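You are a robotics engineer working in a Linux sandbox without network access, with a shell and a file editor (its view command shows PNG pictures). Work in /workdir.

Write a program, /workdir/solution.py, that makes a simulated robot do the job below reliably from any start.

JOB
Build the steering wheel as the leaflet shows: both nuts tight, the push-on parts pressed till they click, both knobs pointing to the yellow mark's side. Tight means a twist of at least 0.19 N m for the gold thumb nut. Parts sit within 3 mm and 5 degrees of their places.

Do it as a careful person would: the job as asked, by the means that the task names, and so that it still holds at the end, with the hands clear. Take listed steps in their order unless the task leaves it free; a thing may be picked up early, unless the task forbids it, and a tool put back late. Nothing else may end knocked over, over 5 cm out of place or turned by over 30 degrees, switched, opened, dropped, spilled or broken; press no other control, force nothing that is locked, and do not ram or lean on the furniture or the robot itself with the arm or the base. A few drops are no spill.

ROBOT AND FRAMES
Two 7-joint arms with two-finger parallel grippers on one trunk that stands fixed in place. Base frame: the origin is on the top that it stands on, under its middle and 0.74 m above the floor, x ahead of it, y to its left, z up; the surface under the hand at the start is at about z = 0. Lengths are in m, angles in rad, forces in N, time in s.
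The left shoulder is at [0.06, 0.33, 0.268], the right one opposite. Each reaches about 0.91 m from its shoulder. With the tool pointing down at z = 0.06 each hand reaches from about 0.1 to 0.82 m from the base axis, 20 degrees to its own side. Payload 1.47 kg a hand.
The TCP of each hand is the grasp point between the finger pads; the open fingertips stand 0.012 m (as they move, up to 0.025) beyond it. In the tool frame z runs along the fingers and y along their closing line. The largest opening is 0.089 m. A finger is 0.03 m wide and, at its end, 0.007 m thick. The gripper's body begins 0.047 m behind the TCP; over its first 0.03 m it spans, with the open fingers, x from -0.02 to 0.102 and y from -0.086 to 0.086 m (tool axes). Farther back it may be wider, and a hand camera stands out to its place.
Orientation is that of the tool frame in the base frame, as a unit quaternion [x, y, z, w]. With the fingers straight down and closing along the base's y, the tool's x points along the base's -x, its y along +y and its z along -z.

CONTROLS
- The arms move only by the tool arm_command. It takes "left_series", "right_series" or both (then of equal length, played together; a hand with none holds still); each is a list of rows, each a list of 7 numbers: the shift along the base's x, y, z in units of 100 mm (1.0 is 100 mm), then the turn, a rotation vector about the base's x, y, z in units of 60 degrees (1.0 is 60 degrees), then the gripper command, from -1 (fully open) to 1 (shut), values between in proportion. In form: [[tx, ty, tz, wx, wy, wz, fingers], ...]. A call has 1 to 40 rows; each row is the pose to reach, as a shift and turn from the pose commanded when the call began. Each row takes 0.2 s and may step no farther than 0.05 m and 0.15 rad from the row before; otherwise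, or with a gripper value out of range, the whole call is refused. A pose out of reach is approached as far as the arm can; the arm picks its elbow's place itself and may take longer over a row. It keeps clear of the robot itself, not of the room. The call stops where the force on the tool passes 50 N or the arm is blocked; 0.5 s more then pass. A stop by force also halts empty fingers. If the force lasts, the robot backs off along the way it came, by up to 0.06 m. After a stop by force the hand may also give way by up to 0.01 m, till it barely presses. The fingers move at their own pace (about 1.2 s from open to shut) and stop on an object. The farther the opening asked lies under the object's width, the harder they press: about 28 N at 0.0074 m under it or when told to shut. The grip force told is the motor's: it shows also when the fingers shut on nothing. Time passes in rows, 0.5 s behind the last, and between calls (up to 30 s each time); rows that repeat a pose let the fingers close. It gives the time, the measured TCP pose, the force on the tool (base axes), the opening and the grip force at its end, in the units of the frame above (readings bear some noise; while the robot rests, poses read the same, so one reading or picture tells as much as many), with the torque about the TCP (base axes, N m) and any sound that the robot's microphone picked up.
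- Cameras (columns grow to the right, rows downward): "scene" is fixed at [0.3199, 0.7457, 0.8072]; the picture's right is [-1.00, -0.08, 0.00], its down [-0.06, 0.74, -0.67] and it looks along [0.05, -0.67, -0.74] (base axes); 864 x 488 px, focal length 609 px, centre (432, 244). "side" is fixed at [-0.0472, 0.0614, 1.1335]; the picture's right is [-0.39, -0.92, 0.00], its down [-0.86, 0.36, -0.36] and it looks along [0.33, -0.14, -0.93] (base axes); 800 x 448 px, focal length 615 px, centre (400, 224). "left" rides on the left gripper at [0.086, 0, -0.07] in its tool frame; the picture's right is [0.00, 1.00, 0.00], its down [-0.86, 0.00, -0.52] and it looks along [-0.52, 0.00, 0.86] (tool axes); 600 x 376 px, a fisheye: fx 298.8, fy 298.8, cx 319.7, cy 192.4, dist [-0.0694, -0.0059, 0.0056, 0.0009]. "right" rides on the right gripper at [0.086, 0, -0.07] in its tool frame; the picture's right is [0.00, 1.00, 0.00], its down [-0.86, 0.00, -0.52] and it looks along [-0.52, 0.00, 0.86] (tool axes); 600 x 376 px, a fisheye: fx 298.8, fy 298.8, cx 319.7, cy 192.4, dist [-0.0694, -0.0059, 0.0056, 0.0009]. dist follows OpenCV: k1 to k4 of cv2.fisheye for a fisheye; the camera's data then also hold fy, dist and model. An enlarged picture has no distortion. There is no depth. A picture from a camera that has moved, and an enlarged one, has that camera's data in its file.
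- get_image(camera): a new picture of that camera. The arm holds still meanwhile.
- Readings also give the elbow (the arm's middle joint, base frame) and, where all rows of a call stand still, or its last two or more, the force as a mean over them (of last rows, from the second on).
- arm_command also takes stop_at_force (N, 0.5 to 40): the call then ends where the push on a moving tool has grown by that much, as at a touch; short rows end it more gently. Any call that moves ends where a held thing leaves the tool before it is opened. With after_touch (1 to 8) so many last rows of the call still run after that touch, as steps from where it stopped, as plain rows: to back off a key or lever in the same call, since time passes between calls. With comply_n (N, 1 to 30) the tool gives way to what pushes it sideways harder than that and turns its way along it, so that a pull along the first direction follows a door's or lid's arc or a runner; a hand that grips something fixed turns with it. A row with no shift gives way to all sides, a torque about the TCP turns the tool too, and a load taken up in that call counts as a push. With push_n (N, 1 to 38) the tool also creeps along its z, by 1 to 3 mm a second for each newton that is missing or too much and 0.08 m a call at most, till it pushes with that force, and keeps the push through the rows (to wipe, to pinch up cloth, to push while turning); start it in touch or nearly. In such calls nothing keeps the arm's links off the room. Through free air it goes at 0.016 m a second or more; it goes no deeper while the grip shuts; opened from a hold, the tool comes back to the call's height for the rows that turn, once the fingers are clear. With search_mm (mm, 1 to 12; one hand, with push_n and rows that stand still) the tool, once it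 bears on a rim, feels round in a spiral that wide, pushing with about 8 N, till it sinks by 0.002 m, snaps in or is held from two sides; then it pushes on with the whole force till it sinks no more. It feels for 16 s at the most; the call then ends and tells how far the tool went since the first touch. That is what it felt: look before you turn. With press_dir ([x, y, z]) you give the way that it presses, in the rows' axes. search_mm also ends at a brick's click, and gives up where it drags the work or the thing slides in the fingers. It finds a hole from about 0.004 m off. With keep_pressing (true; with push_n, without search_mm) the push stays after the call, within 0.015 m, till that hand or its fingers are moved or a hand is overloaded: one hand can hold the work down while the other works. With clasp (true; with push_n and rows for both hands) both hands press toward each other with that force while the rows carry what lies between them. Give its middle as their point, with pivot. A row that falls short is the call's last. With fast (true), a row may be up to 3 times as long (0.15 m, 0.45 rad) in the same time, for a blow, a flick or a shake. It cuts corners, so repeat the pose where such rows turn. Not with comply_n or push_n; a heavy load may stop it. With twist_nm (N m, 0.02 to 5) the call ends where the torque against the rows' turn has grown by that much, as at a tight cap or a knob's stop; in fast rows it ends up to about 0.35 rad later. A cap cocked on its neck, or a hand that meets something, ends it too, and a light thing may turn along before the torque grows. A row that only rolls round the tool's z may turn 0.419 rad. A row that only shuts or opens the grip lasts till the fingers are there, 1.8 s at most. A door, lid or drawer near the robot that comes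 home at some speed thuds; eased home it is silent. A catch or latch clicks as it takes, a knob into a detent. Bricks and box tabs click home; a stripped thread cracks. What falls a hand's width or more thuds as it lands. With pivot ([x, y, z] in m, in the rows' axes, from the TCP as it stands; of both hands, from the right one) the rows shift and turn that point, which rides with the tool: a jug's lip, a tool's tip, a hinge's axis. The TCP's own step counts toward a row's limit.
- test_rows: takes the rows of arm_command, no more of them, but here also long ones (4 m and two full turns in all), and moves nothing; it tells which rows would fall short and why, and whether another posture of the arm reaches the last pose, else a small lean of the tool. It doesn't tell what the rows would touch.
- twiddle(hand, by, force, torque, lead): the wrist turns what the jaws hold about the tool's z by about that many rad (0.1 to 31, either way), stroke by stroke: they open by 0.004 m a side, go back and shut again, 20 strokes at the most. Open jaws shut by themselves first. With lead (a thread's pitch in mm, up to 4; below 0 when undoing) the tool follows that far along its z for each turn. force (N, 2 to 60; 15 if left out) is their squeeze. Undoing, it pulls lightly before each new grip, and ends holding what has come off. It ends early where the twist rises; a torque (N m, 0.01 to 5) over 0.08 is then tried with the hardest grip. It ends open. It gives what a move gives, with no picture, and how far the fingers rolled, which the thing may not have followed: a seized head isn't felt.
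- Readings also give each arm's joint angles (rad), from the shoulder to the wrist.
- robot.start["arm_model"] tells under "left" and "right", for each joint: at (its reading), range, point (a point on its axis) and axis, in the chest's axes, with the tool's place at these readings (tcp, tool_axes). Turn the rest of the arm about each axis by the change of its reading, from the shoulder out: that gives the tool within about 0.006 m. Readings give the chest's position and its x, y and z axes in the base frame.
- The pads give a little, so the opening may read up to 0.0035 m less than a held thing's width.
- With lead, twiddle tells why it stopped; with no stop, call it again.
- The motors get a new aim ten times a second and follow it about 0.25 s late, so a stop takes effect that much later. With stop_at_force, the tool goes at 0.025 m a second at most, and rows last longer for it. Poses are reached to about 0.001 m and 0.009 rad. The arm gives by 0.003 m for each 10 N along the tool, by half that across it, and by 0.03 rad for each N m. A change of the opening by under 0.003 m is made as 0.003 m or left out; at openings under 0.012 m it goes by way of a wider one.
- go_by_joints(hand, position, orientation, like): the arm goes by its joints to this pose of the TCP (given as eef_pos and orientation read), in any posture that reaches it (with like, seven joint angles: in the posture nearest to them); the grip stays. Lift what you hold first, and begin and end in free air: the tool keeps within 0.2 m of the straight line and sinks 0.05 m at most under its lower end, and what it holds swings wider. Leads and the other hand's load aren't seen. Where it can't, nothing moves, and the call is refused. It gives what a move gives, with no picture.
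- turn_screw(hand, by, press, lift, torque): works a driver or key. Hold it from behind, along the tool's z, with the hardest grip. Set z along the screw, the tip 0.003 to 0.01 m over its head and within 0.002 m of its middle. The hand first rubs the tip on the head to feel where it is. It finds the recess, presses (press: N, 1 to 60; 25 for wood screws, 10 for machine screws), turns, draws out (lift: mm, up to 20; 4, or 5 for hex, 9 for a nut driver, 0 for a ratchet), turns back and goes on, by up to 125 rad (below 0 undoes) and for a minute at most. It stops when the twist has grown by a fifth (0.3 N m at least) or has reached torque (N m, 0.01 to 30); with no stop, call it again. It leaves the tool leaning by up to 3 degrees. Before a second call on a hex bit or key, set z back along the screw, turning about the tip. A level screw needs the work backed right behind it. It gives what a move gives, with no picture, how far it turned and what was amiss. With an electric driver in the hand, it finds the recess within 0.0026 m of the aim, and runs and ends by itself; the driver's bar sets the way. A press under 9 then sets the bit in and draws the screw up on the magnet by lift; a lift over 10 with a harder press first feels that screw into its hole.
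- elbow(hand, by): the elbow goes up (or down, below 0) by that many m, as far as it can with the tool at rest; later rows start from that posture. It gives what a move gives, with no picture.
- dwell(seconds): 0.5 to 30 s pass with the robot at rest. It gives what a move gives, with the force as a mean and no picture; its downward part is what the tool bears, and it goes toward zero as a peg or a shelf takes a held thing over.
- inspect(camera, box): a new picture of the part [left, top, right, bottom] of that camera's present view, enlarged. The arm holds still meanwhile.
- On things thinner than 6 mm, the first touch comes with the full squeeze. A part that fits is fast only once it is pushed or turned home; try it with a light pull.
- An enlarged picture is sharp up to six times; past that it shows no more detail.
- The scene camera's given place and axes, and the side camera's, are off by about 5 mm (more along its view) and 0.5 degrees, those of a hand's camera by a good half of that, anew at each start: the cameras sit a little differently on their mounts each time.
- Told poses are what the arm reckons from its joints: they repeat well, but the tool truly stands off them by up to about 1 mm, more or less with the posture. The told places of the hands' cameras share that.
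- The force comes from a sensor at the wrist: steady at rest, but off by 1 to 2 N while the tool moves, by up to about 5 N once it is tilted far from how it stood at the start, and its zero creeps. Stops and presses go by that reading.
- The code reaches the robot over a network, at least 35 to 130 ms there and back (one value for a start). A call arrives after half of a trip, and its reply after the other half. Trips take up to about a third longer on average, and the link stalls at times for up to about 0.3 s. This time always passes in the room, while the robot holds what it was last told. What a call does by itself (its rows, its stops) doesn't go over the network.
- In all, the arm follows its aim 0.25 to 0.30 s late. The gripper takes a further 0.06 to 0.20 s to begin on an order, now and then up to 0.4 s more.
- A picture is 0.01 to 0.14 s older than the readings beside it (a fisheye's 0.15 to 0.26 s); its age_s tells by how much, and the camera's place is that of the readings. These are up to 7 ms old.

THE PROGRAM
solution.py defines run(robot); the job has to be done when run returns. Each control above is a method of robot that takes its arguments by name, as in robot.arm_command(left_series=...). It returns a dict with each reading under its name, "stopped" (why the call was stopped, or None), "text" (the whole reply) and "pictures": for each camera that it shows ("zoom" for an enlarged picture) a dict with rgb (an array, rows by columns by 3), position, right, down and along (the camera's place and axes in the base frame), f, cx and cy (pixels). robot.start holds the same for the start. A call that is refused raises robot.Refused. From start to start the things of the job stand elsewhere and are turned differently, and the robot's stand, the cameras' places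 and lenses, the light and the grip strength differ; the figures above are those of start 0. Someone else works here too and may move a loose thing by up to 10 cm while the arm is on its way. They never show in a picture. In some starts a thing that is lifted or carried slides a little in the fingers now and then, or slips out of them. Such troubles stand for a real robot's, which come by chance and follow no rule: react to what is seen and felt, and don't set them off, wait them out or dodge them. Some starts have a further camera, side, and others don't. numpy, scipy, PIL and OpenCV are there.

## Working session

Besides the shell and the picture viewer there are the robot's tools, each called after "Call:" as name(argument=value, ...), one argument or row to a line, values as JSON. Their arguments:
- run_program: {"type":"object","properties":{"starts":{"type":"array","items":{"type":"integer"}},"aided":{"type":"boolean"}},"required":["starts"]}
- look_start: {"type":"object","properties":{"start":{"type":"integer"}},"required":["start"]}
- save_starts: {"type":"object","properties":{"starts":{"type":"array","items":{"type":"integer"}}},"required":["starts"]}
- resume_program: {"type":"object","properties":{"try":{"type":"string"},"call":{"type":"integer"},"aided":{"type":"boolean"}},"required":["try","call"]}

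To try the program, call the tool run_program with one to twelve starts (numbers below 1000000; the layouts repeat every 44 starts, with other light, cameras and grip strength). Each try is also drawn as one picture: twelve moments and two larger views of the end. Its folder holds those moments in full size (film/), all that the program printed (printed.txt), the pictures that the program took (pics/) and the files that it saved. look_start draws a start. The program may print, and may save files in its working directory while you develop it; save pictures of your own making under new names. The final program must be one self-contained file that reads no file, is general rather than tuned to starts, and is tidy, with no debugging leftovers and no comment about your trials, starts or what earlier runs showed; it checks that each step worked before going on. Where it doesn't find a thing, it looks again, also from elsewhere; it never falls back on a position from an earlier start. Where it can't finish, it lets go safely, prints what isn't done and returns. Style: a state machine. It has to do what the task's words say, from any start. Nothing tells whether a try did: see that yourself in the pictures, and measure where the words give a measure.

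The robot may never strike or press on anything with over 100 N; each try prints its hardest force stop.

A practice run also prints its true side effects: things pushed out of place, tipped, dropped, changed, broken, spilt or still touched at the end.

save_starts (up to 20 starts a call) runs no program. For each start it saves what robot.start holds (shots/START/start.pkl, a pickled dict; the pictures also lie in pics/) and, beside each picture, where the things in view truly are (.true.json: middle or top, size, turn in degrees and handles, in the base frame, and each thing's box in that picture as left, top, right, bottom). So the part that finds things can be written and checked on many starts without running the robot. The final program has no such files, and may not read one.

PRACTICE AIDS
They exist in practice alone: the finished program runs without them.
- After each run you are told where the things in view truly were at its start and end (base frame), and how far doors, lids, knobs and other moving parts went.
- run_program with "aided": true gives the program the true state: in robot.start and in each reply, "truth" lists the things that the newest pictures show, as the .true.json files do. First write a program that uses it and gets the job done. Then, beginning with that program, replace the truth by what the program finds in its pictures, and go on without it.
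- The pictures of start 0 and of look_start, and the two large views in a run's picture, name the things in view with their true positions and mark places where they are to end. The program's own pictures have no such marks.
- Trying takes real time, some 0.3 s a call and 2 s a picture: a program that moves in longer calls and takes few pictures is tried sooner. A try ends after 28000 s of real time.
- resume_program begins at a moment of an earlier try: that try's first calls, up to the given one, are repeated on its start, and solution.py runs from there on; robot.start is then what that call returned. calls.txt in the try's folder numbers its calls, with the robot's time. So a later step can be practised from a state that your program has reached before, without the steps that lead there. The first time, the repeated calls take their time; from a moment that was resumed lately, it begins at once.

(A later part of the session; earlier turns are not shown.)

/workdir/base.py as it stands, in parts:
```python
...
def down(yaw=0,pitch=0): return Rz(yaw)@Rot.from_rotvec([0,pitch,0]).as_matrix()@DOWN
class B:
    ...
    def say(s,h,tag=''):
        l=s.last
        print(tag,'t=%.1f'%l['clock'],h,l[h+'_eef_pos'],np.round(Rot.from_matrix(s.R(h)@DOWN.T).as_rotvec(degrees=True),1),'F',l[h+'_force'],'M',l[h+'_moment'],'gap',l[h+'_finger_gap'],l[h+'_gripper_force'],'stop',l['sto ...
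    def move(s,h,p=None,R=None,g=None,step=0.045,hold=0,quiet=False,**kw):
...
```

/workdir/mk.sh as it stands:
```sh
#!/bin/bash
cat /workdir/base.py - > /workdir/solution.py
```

View /workdir/v/a.png

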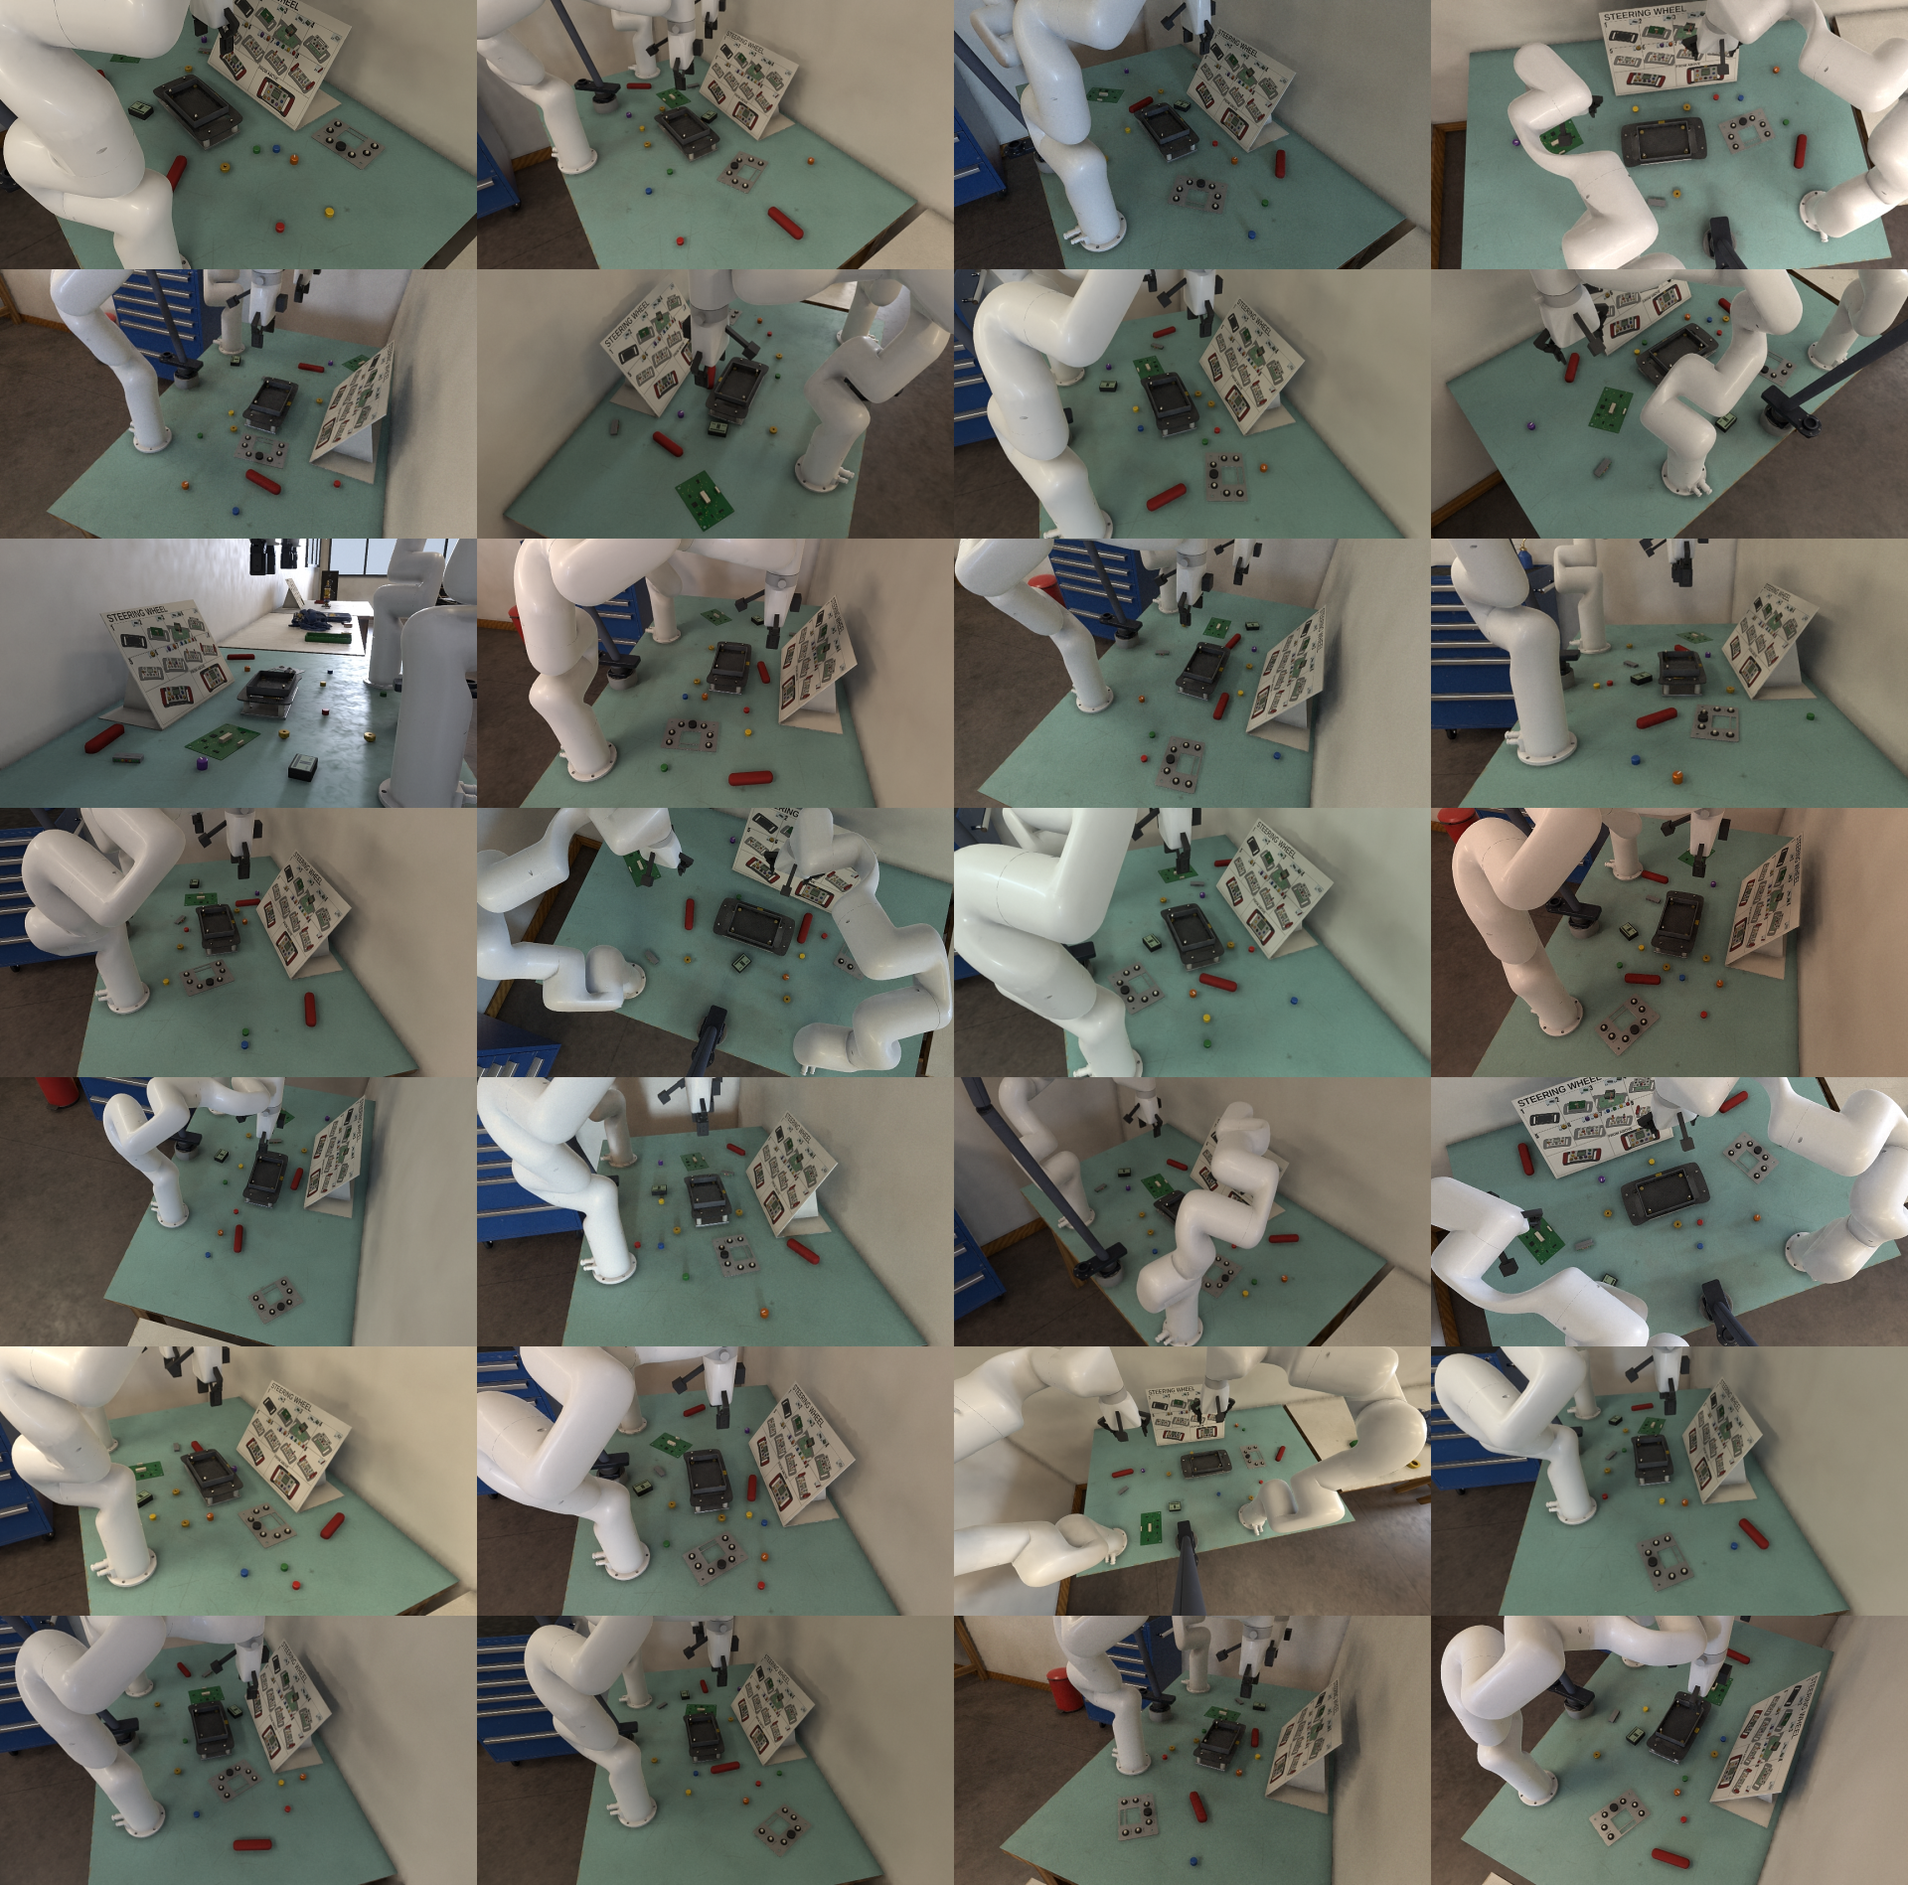

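View /workdir/v/b.png

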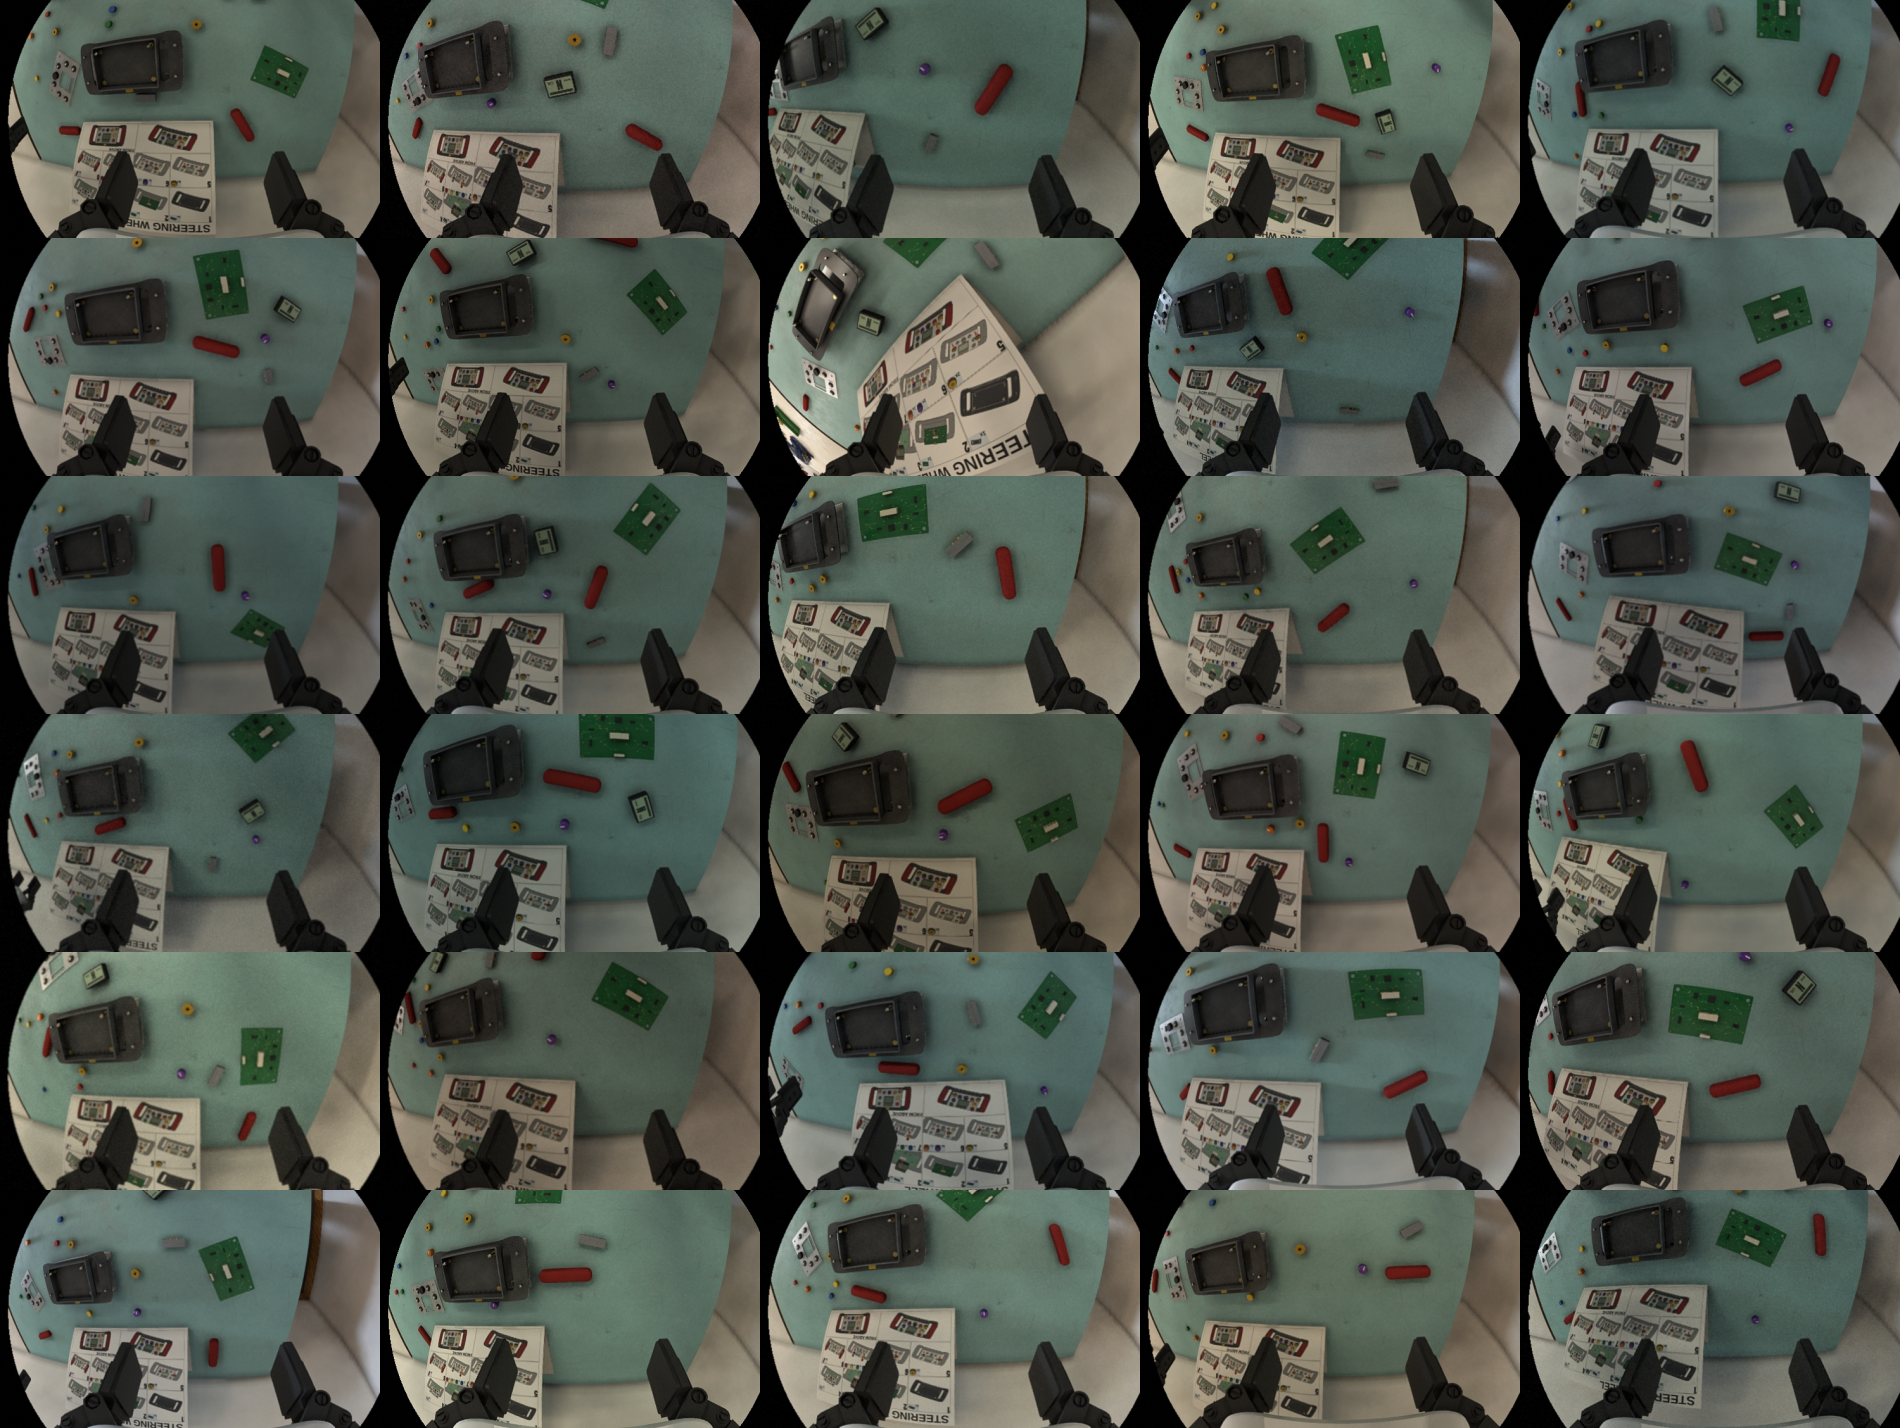

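```bash
cd /workdir; python3 - <<'E'
s=open('base.py').read()
s=s.replace("if not x.startswith(('left_','right_','clock','chest'))","if not x.startswith(('left_','right_','clock','chest','left joints','right joints'))")
open('base.py','w').write(s)
E
./mk.sh <<'E'
def run(robot):
    b=B(robot)
    b.move('left',[0.3,0.35,0.3])
    h='right'
    b.move(h,[0.38,-0.07,0.15],down())
    def raw(rows,tag,**kw):
        b.last=robot.arm_command(right_series=rows,**kw); b.say(h,tag)
    z=[0,0,0,0,0,0,-1]
    for i in range(3): raw([z],'zero')
    for i in range(8): raw([[0.003,0,0,0,0,0,-1]],'x+0.3')
    for i in range(6): raw([[-0.003,0,0,0,0,0,-1]],'x-0.3')
    for i in range(6): raw([[0,0,0,0,0,0.2/60,-1]],'yaw+.2')
    raw([[0,0,-0.02*k,0,0,0,-1] for k in range(1,11)],'z-20')
    raw([[0,0,0.02*k,0,0,0,-1] for k in range(1,11)],'z+20')
    raw([[0,0,-0.02*k,0,0,0,-1] for k in range(1,11)],'z-20',stop_at_force=5)
    raw([[0,0,0.2,0,0,0,-1]],'z+20')
    raw([z]*5,'zero')
    b.last=robot.dwell(seconds=2); b.say(h,'dwell')
    for rows in ([[0.5,0,0,0,0,0,-1]],[[-3.05,-3.5,0,0,0,0,-1],[-3.05,-3.5,-1.3,0,0,0,-1]],[[0,0,0,0,0,3,-1]],[[0,0,0,0,0,-3,-1]],[[0,0,0,0,0,2,-1],[0,0,0,0,0,2.9,-1]],[[6,0,0,0,0,0,-1]],[[0,0,0,0,-0.8,0,-1]]):
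        try:
            r=robot.test_rows(right_series=rows); print(rows,{k:v for k,v in r.items() if k!='truth'})
        except robot.Refused as e: print('refused',rows,e)
    for g in(-0.5,0,0.5,0.8,1,0.5,0.52,0.6,-1): b.move(h,g=g)
    b.last=robot.go_by_joints(hand=h,position=[0.38,-0.2,0.2],orientation=list(Rot.from_matrix(down(2.0)).as_quat())); b.say(h,'gbj'); print(b.last['text'])
E
```

```text
(no output)
```

Call:
run_program(
  starts=[0],
  aided=true,
)

```text
start 0: the program ran to its end; ended at 52 s after 48 calls; force stops 0; side effects: none; picture: runs/006_start0/film.png
truly, at the start (base frame, m): green circuit board middle [0.413, 0.314, 0.006], turned 72.0 degrees; aluminium face plate middle [0.402, -0.335, 0.008], turned -35.0 degrees; dash display middle [0.185, 0.231, 0.01], turned 9.0 degrees; shift light bar middle [0.482, -0.043, 0.006], turned 89.0 degrees; gold thumb nut middle [0.298, 0.093, 0.008], turned 76.0 degrees; gold thumb nut middle [0.24, -0.334, 0.008], turned 11.0 degrees; orange knob middle [0.209, -0.484, 0.009], turned -69.0 degrees; purple knob middle [0.215, 0.16, 0.009], turned -30.0 degrees; red button cap middle [0.164, -0.377, 0.007], turned 44.0 degrees; yellow button cap middle [0.375, -0.485, 0.007], turned 113.0 degrees; green button cap middle [0.271, -0.13, 0.007], turned 101.0 degrees; blue button cap middle [0.232, -0.116, 0.007], turned -101.0 degrees; red hand grip middle [0.57, 0.22, 0.01], turned 123.0 degrees; red hand grip middle [0.593, -0.371, 0.01], turned 0.0 degrees; carbon wheel plate middle [0.381, -0.07, 0.044], turned -90.0 degrees; leaflet middle [0.652, -0.074, 0.133], turned -89.0 degrees
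truly, at the end (base frame, m): green circuit board middle [0.413, 0.314, 0.006], turned 72.0 degrees; aluminium face plate middle [0.402, -0.335, 0.008], turned -35.0 degrees; dash display middle [0.185, 0.231, 0.01], turned 9.0 degrees; shift light bar middle [0.482, -0.043, 0.006], turned 89.0 degrees; gold thumb nut middle [0.298, 0.093, 0.008], turned 76.0 degrees; gold thumb nut middle [0.24, -0.334, 0.008], turned 11.0 degrees; orange knob middle [0.209, -0.484, 0.009], turned -69.0 degrees; purple knob middle [0.215, 0.16, 0.009], turned -30.0 degrees; red button cap middle [0.164, -0.377, 0.007], turned 44.0 degrees; yellow button cap middle [0.375, -0.485, 0.007], turned 113.0 degrees; green button cap middle [0.271, -0.13, 0.007], turned 101.0 degrees; blue button cap middle [0.232, -0.116, 0.007], turned -101.0 degrees; red hand grip middle [0.57, 0.22, 0.01], turned 123.0 degrees; red hand grip middle [0.593, -0.371, 0.01], turned 0.0 degrees; carbon wheel plate middle [0.381, -0.07, 0.044], turned -90.0 degrees; leaflet middle [0.652, -0.074, 0.133], turned -89.0 degrees

[[6, 0, 0, 0, 0, 0, -1]] {'stopped': None, 'text': 'right hand would fall short: row 1 (row 1: the arm is stretched; short by 0.258 m and 0.0 rad; no clear posture reaches the last pose from here)', 'right hand would fall short': 'row 1 (row 1: the arm is stretched; short by 0.258 m and 0.0 rad; no clear posture reaches the last pose from here)', 'pictures': {}}
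[[0, 0, 0, 0, -0.8, 0, -1]] {'stopped': None, 'text': 'every row is in reach', 'every row is in reach': '', 'pictures': {}}
move t=37.9 right [0.3805, -0.0697, 0.1496] [ 0.1 -0.1  1.1] F [0.0, 0.0, -0.1] M [0.02, 0.0, 0.0] gap 0.0667 0.0 stop None []
move t=39.1 right [0.3805, -0.0697, 0.1496] [ 0.1 -0.1  1.1] F [0.2, -0.1, -0.1] M [0.03, 0.02, 0.01] gap 0.044 0.0 stop None []
move t=40.3 right [0.3805, -0.0698, 0.1495] [ 0.1 -0.1  1.1] F [0.3, -0.1, 0.0] M [0.03, 0.05, 0.01] gap 0.0219 0.0 stop None []
move t=41.5 right [0.3805, -0.0698, 0.1495] [ 0.1 -0.1  1.1] F [0.1, 0.0, 0.1] M [0.02, 0.01, 0.0] gap 0.0081 0.1 stop None []
move t=42.7 right [0.3805, -0.0698, 0.1494] [ 0.1 -0.1  1.1] F [0.1, 0.0, 0.2] M [0.01, 0.01, 0.01] gap 0.0 22.4 stop None []
move t=44.1 right [0.3805, -0.0698, 0.1494] [ 0.1 -0.1  1.1] F [0.2, 0.0, 0.0] M [0.01, 0.03, 0.0] gap 0.0219 0.0 stop None []
move t=45.0 right [0.3805, -0.0698, 0.1494] [0.1 0.  1.1] F [0.1, -0.1, -0.1] M [0.03, 0.01, 0.0] gap 0.0219 0.0 stop None []
move t=46.2 right [0.3805, -0.0698, 0.1493] [0.1 0.  1.1] F [0.4, 0.0, 0.0] M [0.02, 0.05, 0.0] gap 0.0181 0.1 stop None []
move t=48.0 right [0.3804, -0.0698, 0.15] [0.1 0.  1.1] F [0.2, -0.1, 0.0] M [0.02, 0.04, 0.0] gap 0.0888 0.1 stop None []
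gbj t=52.3 right [0.3798, -0.1999, 0.1993] [4.000e-01 1.000e-01 1.145e+02] F [0.3, 0.1, -0.1] M [-0.01, 0.04, -0.01] gap 0.0888 0.0 stop None []
clock: 52.3
left_eef_pos: [0.3005, 0.3496, 0.3013]
left_orientation: [0.0, 1.0, 0.0, 0.0]
left_force: [-0.3, -0.3, 0.0]
left_moment: [0.04, -0.05, 0.0]
left_finger_gap: 0.0888
left_gripper_force: 0.0
left_joint angles: [0.618, -0.962, -0.435, 2.484, -0.353, 1.573, -2.784]
left_elbow: [-0.101, 0.4711, 0.4748]
right_eef_pos: [0.3798, -0.1999, 0.1993]
right_orientation: [0.841, -0.541, -0.003, 0.001]
right_force: [0.3, 0.1, -0.1]
right_moment: [-0.01, 0.04, -0.01]
right_finger_gap: 0.0888
right_gripper_force: 0.0
right_joint angles: [-0.932, -0.963, 1.066, 2.44, 0.817, 1.395, 0.824]
right_elbow: [-0.038, -0.121, 0.4559]
chest position: [-0.0001, 0.0, 0.268]
chest axes: [[1.0, 0.0, 0.0], [0.0, 1.0, 0.0], [0.0, 0.0, 1.0]]
```

```bash
cd /workdir; cat $(ls -d runs/* | tail -1)/printed.txt | cut -c1-700
```

```text
move t=2.6 left [0.3005, 0.3496, 0.3013] [ 0.   0.  -0.1] F [-0.1, -0.2, 0.1] M [0.04, -0.02, 0.0] gap 0.0888 0.0 stop None []
move t=4.5 right [0.3803, -0.0705, 0.1499] [-0.3 -0.1  0. ] F [-0.3, 0.1, -0.3] M [0.0, -0.03, 0.01] gap 0.0888 0.1 stop None []
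zero t=5.3 right [0.3801, -0.0707, 0.1496] [ 0.1 -0.1  0. ] F [0.0, -0.1, 0.1] M [0.02, 0.0, 0.01] gap 0.0888 0.1 stop None []
zero t=6.1 right [0.3801, -0.0706, 0.1497] [ 0.1 -0.1  0. ] F [-0.1, 0.2, 0.0] M [-0.03, -0.01, 0.01] gap 0.0888 0.1 stop None []
zero t=6.9 right [0.3801, -0.0706, 0.1497] [ 0.1 -0.1  0. ] F [-0.2, 0.0, -0.1] M [0.0, -0.03, 0.01] gap 0.0888 0.1 stop None []
x+0.3 t=7.7 right [0.3801, -0.0706, 0.1497] [ 0.1 -0.1  0. ] F [0.0, 0.0, 0.0] M [0.0, 0.0, 0.01] gap 0.0888 0.0 stop None []
x+0.3 t=8.5 right [0.3812, -0.0695, 0.1498] [ 0.1 -0.1  0. ] F [0.0, -0.2, 0.2] M [0.03, 0.0, 0.0] gap 0.0888 0.1 stop None []
x+0.3 t=9.3 right [0.3811, -0.0696, 0.1496] [ 0.1 -0.1  0. ] F [-0.1, -0.1, 0.1] M [0.02, 0.0, 0.0] gap 0.0888 0.1 stop None []
x+0.3 t=10.2 right [0.3811, -0.0696, 0.1496] [ 0.1 -0.1  0. ] F [-0.2, 0.0, 0.1] M [0.01, -0.02, 0.0] gap 0.0888 0.1 stop None []
x+0.3 t=11.0 right [0.3811, -0.0696, 0.1496] [ 0.1 -0.1  0. ] F [-0.3, 0.0, 0.0] M [0.01, -0.05, 0.01] gap 0.0888 0.0 stop None []
x+0.3 t=11.8 right [0.3822, -0.0696, 0.1496] [ 0.1 -0.1  0. ] F [-0.1, 0.0, 0.0] M [0.0, 0.0, 0.01] gap 0.0888 0.1 stop None []
x+0.3 t=12.6 right [0.3821, -0.0696, 0.1495] [ 0.1 -0.1  0. ] F [0.1, -0.2, 0.1] M [0.03, 0.03, 0.0] gap 0.0888 0.0 stop None []
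x+0.3 t=13.4 right [0.3821, -0.0696, 0.1495] [ 0.1 -0.1  0. ] F [-0.1, 0.0, -0.2] M [-0.01, 0.0, 0.01] gap 0.0888 0.1 stop None []
x-0.3 t=14.2 right [0.3821, -0.0696, 0.1495] [ 0.1 -0.1  0. ] F [0.2, -0.3, -0.1] M [0.04, 0.04, 0.01] gap 0.0888 0.0 stop None []
x-0.3 t=15.0 right [0.3821, -0.0696, 0.1495] [ 0.1 -0.1  0. ] F [0.0, -0.2, -0.3] M [0.02, 0.01, 0.01] gap 0.0888 0.1 stop None []
x-0.3 t=15.8 right [0.3821, -0.0696, 0.1495] [ 0.1 -0.1  0. ] F [-0.2, -0.1, 0.0] M [0.0, -0.01, 0.01] gap 0.0888 0.2 stop None []
x-0.3 t=16.6 right [0.381, -0.0694, 0.1496] [ 0.1 -0.1  0. ] F [-0.2, 0.1, 0.3] M [-0.01, -0.02, 0.01] gap 0.0888 0.2 stop None []
x-0.3 t=17.4 right [0.381, -0.0693, 0.1497] [ 0.1 -0.1  0. ] F [0.0, -0.1, 0.1] M [0.02, 0.01, 0.0] gap 0.0888 0.1 stop None []
x-0.3 t=18.3 right [0.381, -0.0693, 0.1497] [ 0.1 -0.1  0. ] F [0.0, -0.1, 0.1] M [0.02, 0.0, 0.01] gap 0.0888 0.1 stop None []
yaw+.2 t=19.1 right [0.381, -0.0693, 0.1497] [ 0.1 -0.1  0. ] F [0.3, -0.2, 0.0] M [0.04, 0.05, 0.01] gap 0.0888 0.1 stop None []
yaw+.2 t=19.9 right [0.381, -0.0693, 0.1496] [ 0.1 -0.1  0.5] F [0.1, 0.1, 0.1] M [-0.01, 0.02, 0.0] gap 0.0888 0.1 stop None []
yaw+.2 t=20.7 right [0.381, -0.0693, 0.1496] [ 0.1 -0.1  0.5] F [0.1, -0.2, -0.2] M [0.03, 0.01, 0.0] gap 0.0888 0.0 stop None []
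yaw+.2 t=21.5 right [0.381, -0.0694, 0.1496] [ 0.1 -0.1  1. ] F [0.1, -0.1, -0.2] M [0.02, 0.02, 0.0] gap 0.0888 0.1 stop None []
yaw+.2 t=22.4 right [0.381, -0.0694, 0.1496] [ 0.1 -0.1  1. ] F [0.0, -0.2, -0.3] M [0.04, -0.01, 0.01] gap 0.0888 0.0 stop None []
yaw+.2 t=23.3 right [0.381, -0.0694, 0.1496] [ 0.1 -0.1  1. ] F [0.1, 0.0, -0.2] M [0.01, 0.02, 0.0] gap 0.0888 0.3 stop None []
z-20 t=25.9 right [0.3807, -0.0701, 0.1302] [0.1 0.  1. ] F [-0.1, -0.1, 0.1] M [0.03, -0.02, 0.01] gap 0.0888 0.0 stop None []
z+20 t=28.5 right [0.3811, -0.0703, 0.1498] [ 0.1 -0.1  1. ] F [-0.2, -0.1, -0.2] M [0.01, -0.01, -0.01] gap 0.0888 0.0 stop None []
z-20 t=31.1 right [0.3809, -0.07, 0.1298] [ 0.1 -0.1  1. ] F [-0.1, 0.2, 0.1] M [-0.02, -0.01, -0.01] gap 0.0888 0.1 stop None []
z+20 t=32.0 right [0.3804, -0.0696, 0.1498] [ 0.1 -0.1  1. ] F [0.2, -0.3, -0.1] M [0.06, 0.03, -0.01] gap 0.0888 0.1 stop None []
zero t=33.6 right [0.3805, -0.0697, 0.1497] [ 0.1 -0.1  1. ] F [0.2, -0.2, -0.1] M [0.03, 0.03, -0.01] gap 0.0888 0.0 stop None []
dwell t=36.1 right [0.3805, -0.0697, 0.1497] [ 0.1 -0.1  1. ] F [-0.1, -0.2, -0.2] M [0.03, -0.01, 0.0] gap 0.0888 0.1 stop None []
[[0.5, 0, 0, 0, 0, 0, -1]] {'stopped': None, 'text': 'every row is in reach', 'every row is in reach': '', 'pictures': {}}
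[[-3.05, -3.5, 0, 0, 0, 0, -1], [-3.05, -3.5, -1.3, 0, 0, 0, -1]] {'stopped': None, 'text': "right hand would fall short: row 1, 2 (row 1: the arm would meet the robot's body; short by 0.199 m and 0.0 rad; no clear posture reaches the last pose from here)", 'right hand would fall short': "row 1, 2 (row 1: the arm would meet the robot's body; short by 0.199 m and 0.0 rad; no clear posture reaches the last pose from here)", 'pictures': {}}
[[0, 0, 0, 0, 0, 3, -1]] {'stopped': None, 'text': 'right hand would fall short: row 1 (row 1: joint 7 at its end (1 is at the shoulder); short by 0.0 m and 1.606 rad; another posture of the arm reaches the last pose)', 'right hand would fall short': 'row 1 (row 1: joint 7 at its end (1 is at the shoulder); short by 0.0 m and 1.606 rad; another posture of the arm reaches the last pose)', 'pictures': {}}
[[0, 0, 0, 0, 0, -3, -1]] {'stopped': None, 'text': 'every row is in reach', 'every row is in reach': '', 'pictures': {}}
[[0, 0, 0, 0, 0, 2, -1], [0, 0, 0, 0, 0, 2.9, -1]] {'stopped': None, 'text': 'right hand would fall short: row 1, 2 (row 1: joint 7 at its end (1 is at the shoulder); short by 0.0 m and 0.559 rad; another posture of the arm reaches the last pose)', 'right hand would fall short': 'row 1, 2 (row 1: joint 7 at its end (1 is at the shoulder); short by 0.0 m and 0.559 rad; another posture of the arm reaches the last pose)', 'pictures': {}}
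[[6, 0, 0, 0, 0, 0, -1]] {'stopped': None, 'text': 'right hand would fall short: row 1 (row 1: the arm is stretched; short by 0.258 m and 0.0 rad; no clear posture reaches the last pose from here)', 'right hand would fall short': 'row 1 (row 1: the arm is stretched; short by 0.258 m and 0.0 rad; no clear posture reaches the last pose from here)', 'pictures': {}}
[[0, 0, 0, 0, -0.8, 0, -1]] {'stopped': None, 'text': 'every row is in reach', 'every row is in reach': '', 'pictures': {}}
move t=37.9 right [0.3805, -0.0697, 0.1496] [ 0.1 -0.1  1.1] F [0.0, 0.0, -0.1] M [0.02, 0.0, 0.0] gap 0.0667 0.0 stop None []
move t=39.1 right [0.3805, -0.0697, 0.1496] [ 0.1 -0.1  1.1] F [0.2, -0.1, -0.1] M [0.03, 0.02, 0.01] gap 0.044 0.0 stop None []
move t=40.3 right [0.3805, -0.0698, 0.1495] [ 0.1 -0.1  1.1] F [0.3, -0.1, 0.0] M [0.03, 0.05, 0.01] gap 0.0219 0.0 stop None []
move t=41.5 right [0.3805, -0.0698, 0.1495] [ 0.1 -0.1  1.1] F [0.1, 0.0, 0.1] M [0.02, 0.01, 0.0] gap 0.0081 0.1 stop None []
move t=42.7 right [0.3805, -0.0698, 0.1494] [ 0.1 -0.1  1.1] F [0.1, 0.0, 0.2] M [0.01, 0.01, 0.01] gap 0.0 22.4 stop None []
move t=44.1 right [0.3805, -0.0698, 0.1494] [ 0.1 -0.1  1.1] F [0.2, 0.0, 0.0] M [0.01, 0.03, 0.0] gap 0.0219 0.0 stop None []
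move t=45.0 right [0.3805, -0.0698, 0.1494] [0.1 0.  1.1] F [0.1, -0.1, -0.1] M [0.03, 0.01, 0.0] gap 0.0219 0.0 stop None []
move t=46.2 right [0.3805, -0.0698, 0.1493] [0.1 0.  1.1] F [0.4, 0.0, 0.0] M [0.02, 0.05, 0.0] gap 0.0181 0.1 stop None []
move t=48.0 right [0.3804, -0.0698, 0.15] [0.1 0.  1.1] F [0.2, -0.1, 0.0] M [0.02, 0.04, 0.0] gap 0.0888 0.1 stop None []
gbj t=52.3 right [0.3798, -0.1999, 0.1993] [4.000e-01 1.000e-01 1.145e+02] F [0.3, 0.1, -0.1] M [-0.01, 0.04, -0.01] gap 0.0888 0.0 stop None []
clock: 52.3
left_eef_pos: [0.3005, 0.3496, 0.3013]
left_orientation: [0.0, 1.0, 0.0, 0.0]
left_force: [-0.3, -0.3, 0.0]
left_moment: [0.04, -0.05, 0.0]
left_finger_gap: 0.0888
left_gripper_force: 0.0
left_joint angles: [0.618, -0.962, -0.435, 2.484, -0.353, 1.573, -2.784]
left_elbow: [-0.101, 0.4711, 0.4748]
right_eef_pos: [0.3798, -0.1999, 0.1993]
right_orientation: [0.841, -0.541, -0.003, 0.001]
right_force: [0.3, 0.1, -0.1]
right_moment: [-0.01, 0.04, -0.01]
right_finger_gap: 0.0888
right_gripper_force: 0.0
right_joint angles: [-0.932, -0.963, 1.066, 2.44, 0.817, 1.395, 0.824]
right_elbow: [-0.038, -0.121, 0.4559]
chest position: [-0.0001, 0.0, 0.268]
chest axes: [[1.0, 0.0, 0.0], [0.0, 1.0, 0.0], [0.0, 0.0, 1.0]]
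```

```bash
cd /workdir; cat > base.py <<'E'
import numpy as np, cv2, time, pickle
from scipy.spatial.transform import Rotation as Rot
np.set_printoptions(suppress=True,linewidth=200)
DOWN=np.diag([-1.,1,-1])
def Rz(a): return Rot.from_rotvec([0,0,a]).as_matrix()
def down(yaw=0,pitch=0): return Rz(yaw)@Rot.from_rotvec([0,pitch,0]).as_matrix()@DOWN
def project(p,X):
    X=np.atleast_2d(np.array(X,float))-p['position']
    c=np.stack([X@p['right'],X@p['down'],X@p['along']],1)
    if p.get('model')=='fisheye':
        r=np.hypot(c[:,0],c[:,1]); th=np.arctan2(r,c[:,2]); k=p['dist']
        d=th*(1+k[0]*th**2+k[1]*th**4+k[2]*th**6+k[3]*th**8)/np.maximum(r,1e-9)
        return np.stack([p['cx']+p['f']*d*c[:,0],p['cy']+p['fy']*d*c[:,1]],1)
    return np.stack([p['cx']+p['f']*c[:,0]/c[:,2],p['cy']+p['f']*c[:,1]/c[:,2]],1)
CAMR=np.array([[0,1,0],[-0.855,0,-0.5185],[-0.5185,0,0.855]]); CAMP=np.array([0.086,0,-0.07])
class B:
    def __init__(s,robot):
        s.r=robot; s.last=robot.start; s.g={h:1-2*robot.start[h+'_finger_gap']/0.0888 for h in('left','right')}
        for h in s.g:
            s.g[h]=float(np.clip(s.g[h],-1,1))
            if robot.start[h+'_gripper_force']>3: s.g[h]=1
        s.cmd={h:(s.pos(h),s.R(h)) for h in s.g}
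        s.log=open('log.txt','w')
    def p(s,*a): print(*a,file=s.log,flush=True)
    def pos(s,h): return np.array(s.last[h+'_eef_pos'])
    def R(s,h): return Rot.from_quat(s.last[h+'_orientation']).as_matrix()
    def sync(s,h): s.cmd[h]=(s.pos(h),s.R(h))
    def say(s,h,tag=''):
        l=s.last
        s.p(tag,'t=%.1f'%l['clock'],h[0],l[h+'_eef_pos'],np.round(Rot.from_matrix(s.R(h)@DOWN.T).as_rotvec(degrees=True),1),'e',np.round((s.pos(h)-s.cmd[h][0])*1e3,1),'F',l[h+'_force'],'M',l[h+'_moment'],'gap',l[h+'_finger_gap'],l[h+'_gripper_force'],l['stopped'] or '',*[x for x in l['text'].split('\n') if not x.startswith(('left_','right_','clock','chest','left joints','right joints'))])
    def move(s,h,p=None,R=None,g=None,step=0.045,hold=0,quiet=False,tag='move',n=None,**kw):
        p0,R0=s.cmd[h]
        p=p0 if p is None else np.array(p,float); R=R0 if R is None else R
        if g is not None: s.g[h]=g
        w=Rot.from_matrix(R@R0.T).as_rotvec(); d=p-p0
        n=n or int(max(1,np.ceil(np.linalg.norm(d)/step),np.ceil(np.linalg.norm(w)/0.14)))
        rows=[[*(d*10*k/n),*(w/(np.pi/3)*k/n),s.g[h]] for k in range(1,n+1)]
        rows+=[rows[-1]]*hold
        s.last=s.r.arm_command(**{h+'_series':[[float(x) for x in r] for r in rows]},**kw)
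        s.cmd[h]=(p,R)
        if not quiet or s.last['stopped']: s.say(h,tag)
        if s.last['stopped'] or np.linalg.norm(s.pos(h)-p)>0.008 or 'push_n' in kw: s.sync(h)
        return s.last
    def rel(s,h,d,**kw): return s.move(h,s.cmd[h][0]+np.array(d),**kw)
    def grip(s,h,gap,**kw):
        return s.move(h,g=float(np.clip(1-2*gap/0.0888,-1,1)),tag='grip',**kw)
    def save(s,name,p,h=None):
        p=dict(p); p['state']={k:v for k,v in s.last.items() if k not in('pictures','text')}; p['hand']=h
        cv2.imwrite(name+'.png',p['rgb'][...,::-1]); pickle.dump(p,open(name+'.pkl','wb'))
    def pic(s,c,name):
        r=s.r.get_image(camera=c); p=r['pictures'][c]; s.save(name,p,c); return p
    def zoom(s,c,box,name):
        r=s.r.inspect(camera=c,box=[int(b) for b in box]); p=r['pictures']['zoom']; s.save(name,p,c); return p
    def cam(s,h):
        if h in('scene','side'): return s.r.start['pictures'][h]
        R=s.R(h); A=CAMR@R.T
        return dict(position=s.pos(h)+R@CAMP,right=A[0],down=A[1],along=A[2],f=298.8,fy=298.8,cx=319.7,cy=192.4,dist=[-0.0694,-0.0059,0.0056,0.0009],model='fisheye')
    def zat(s,h,X,half,name):
        u,v=project(s.cam(h),X)[0]; W,H=(600,376) if h in s.g else s.cam(h)['rgb'].shape[1::-1]
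        u=np.clip(u,half,W-half); v=np.clip(v,half,H-half)
        return s.zoom(h,[u-half,v-half,u+half,v+half],name)
    def aim(s,h,X,dist,yaw,pitch,**kw):
        R=down(yaw,pitch); a=np.array([-0.35,0,0.937])
        return s.move(h,np.array(X)-R@a*dist-R@CAMP,R,hold=2,**kw)
    def truth(s,name=''):
        for t in s.last['truth']:
            if name in t['name']: s.p('   truth',t['name'],t['centre'],t['yaw'],t['tilt'],t['foot_top_z'])
E
./mk.sh <<'E'
def run(robot):
    b=B(robot)
    b.move('left',[0.3,0.35,0.3])
    h='right'
    W=[0.381,-0.07,0.05]
    for i,(d,yaw,pitch) in enumerate([(0.25,0,0.36),(0.22,0,-0.25),(0.22,-1.57,-0.25),(0.22,-3.0,-0.15),(0.22,-1.57,0.36),(0.22,0,0),(0.22,1.2,-0.25),(0.3,1.2,0.36)]):
        b.aim(h,W,d,yaw,pitch); b.zat(h,W,185 if d<0.28 else 140,f'wheel{i}')
    b.move(h,[0.4,-0.3,0.2],down())
    W=[0.402,-0.335,0.008]
    for i,(d,yaw,pitch) in enumerate([(0.2,0,0.36),(0.2,0,-0.35),(0.2,-1.57,-0.35),(0.2,-3.0,-0.3),(0.2,-1.57,0.36),(0.2,0.5,0)]):
        b.aim(h,W,d,yaw,pitch); b.zat(h,W,140,f'face{i}')
    b.move(h,[0.35,-0.35,0.25],down())
    h='left'; W=[0.413,0.314,0.006]
    for i,(d,yaw,pitch) in enumerate([(0.2,0,0.36),(0.2,0,-0.35),(0.2,1.57,-0.35),(0.2,3.0,-0.3),(0.2,1.57,0.36),(0.2,-0.5,0)]):
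        b.aim(h,W,d,yaw,pitch); b.zat(h,W,130,f'board{i}')
    b.move(h,[0.38,0.05,0.15],down())
    rng=np.random.default_rng(0); L=[]
    for k in range(70):
        if k<30: p=np.array([0.38,0.05,0.15])+rng.uniform(-1,1,3)*0.002
        else: p=np.array([0.38,0.05,0.15])+rng.uniform(-1,1,3)*0.002+[0,0,0.02*(k%2)]
        R=Rot.from_rotvec(rng.uniform(-1,1,3)*0.015).as_matrix()@DOWN
        b.move(h,p,R,hold=2,quiet=True)
        L.append((p,R,b.pos(h),b.R(h),b.last[h+'_joint angles']))
    pickle.dump(L,open('q.pkl','wb'))
E
```

```text
(no output)
```

Call:
run_program(
  starts=[0],
  aided=true,
)

```text
start 0: the program ran to its end; ended at 155 s after 114 calls; force stops 0; side effects: none; picture: runs/007_start0/film.png
truly, at the start (base frame, m): green circuit board middle [0.413, 0.314, 0.006], turned 72.0 degrees; aluminium face plate middle [0.402, -0.335, 0.008], turned -35.0 degrees; dash display middle [0.185, 0.231, 0.01], turned 9.0 degrees; shift light bar middle [0.482, -0.043, 0.006], turned 89.0 degrees; gold thumb nut middle [0.298, 0.093, 0.008], turned 76.0 degrees; gold thumb nut middle [0.24, -0.334, 0.008], turned 11.0 degrees; orange knob middle [0.209, -0.484, 0.009], turned -69.0 degrees; purple knob middle [0.215, 0.16, 0.009], turned -30.0 degrees; red button cap middle [0.164, -0.377, 0.007], turned 44.0 degrees; yellow button cap middle [0.375, -0.485, 0.007], turned 113.0 degrees; green button cap middle [0.271, -0.13, 0.007], turned 101.0 degrees; blue button cap middle [0.232, -0.116, 0.007], turned -101.0 degrees; red hand grip middle [0.57, 0.22, 0.01], turned 123.0 degrees; red hand grip middle [0.593, -0.371, 0.01], turned 0.0 degrees; carbon wheel plate middle [0.381, -0.07, 0.044], turned -90.0 degrees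; leaflet middle [0.652, -0.074, 0.133], turned -89.0 degrees
truly, at the end (base frame, m): green circuit board middle [0.413, 0.314, 0.006], turned 72.0 degrees; aluminium face plate middle [0.402, -0.335, 0.008], turned -35.0 degrees; dash display middle [0.185, 0.231, 0.01], turned 9.0 degrees; shift light bar middle [0.482, -0.043, 0.006], turned 89.0 degrees; gold thumb nut middle [0.298, 0.093, 0.008], turned 76.0 degrees; gold thumb nut middle [0.24, -0.334, 0.008], turned 11.0 degrees; orange knob middle [0.209, -0.484, 0.009], turned -69.0 degrees; purple knob middle [0.215, 0.16, 0.009], turned -30.0 degrees; red button cap middle [0.164, -0.377, 0.007], turned 44.0 degrees; yellow button cap middle [0.375, -0.485, 0.007], turned 113.0 degrees; green button cap middle [0.271, -0.13, 0.007], turned 101.0 degrees; blue button cap middle [0.232, -0.116, 0.007], turned -101.0 degrees; red hand grip middle [0.57, 0.22, 0.01], turned 123.0 degrees; red hand grip middle [0.593, -0.371, 0.01], turned 0.0 degrees; carbon wheel plate middle [0.381, -0.07, 0.044], turned -90.0 degrees; leaflet middle [0.652, -0.074, 0.133], turned -89.0 degrees
```

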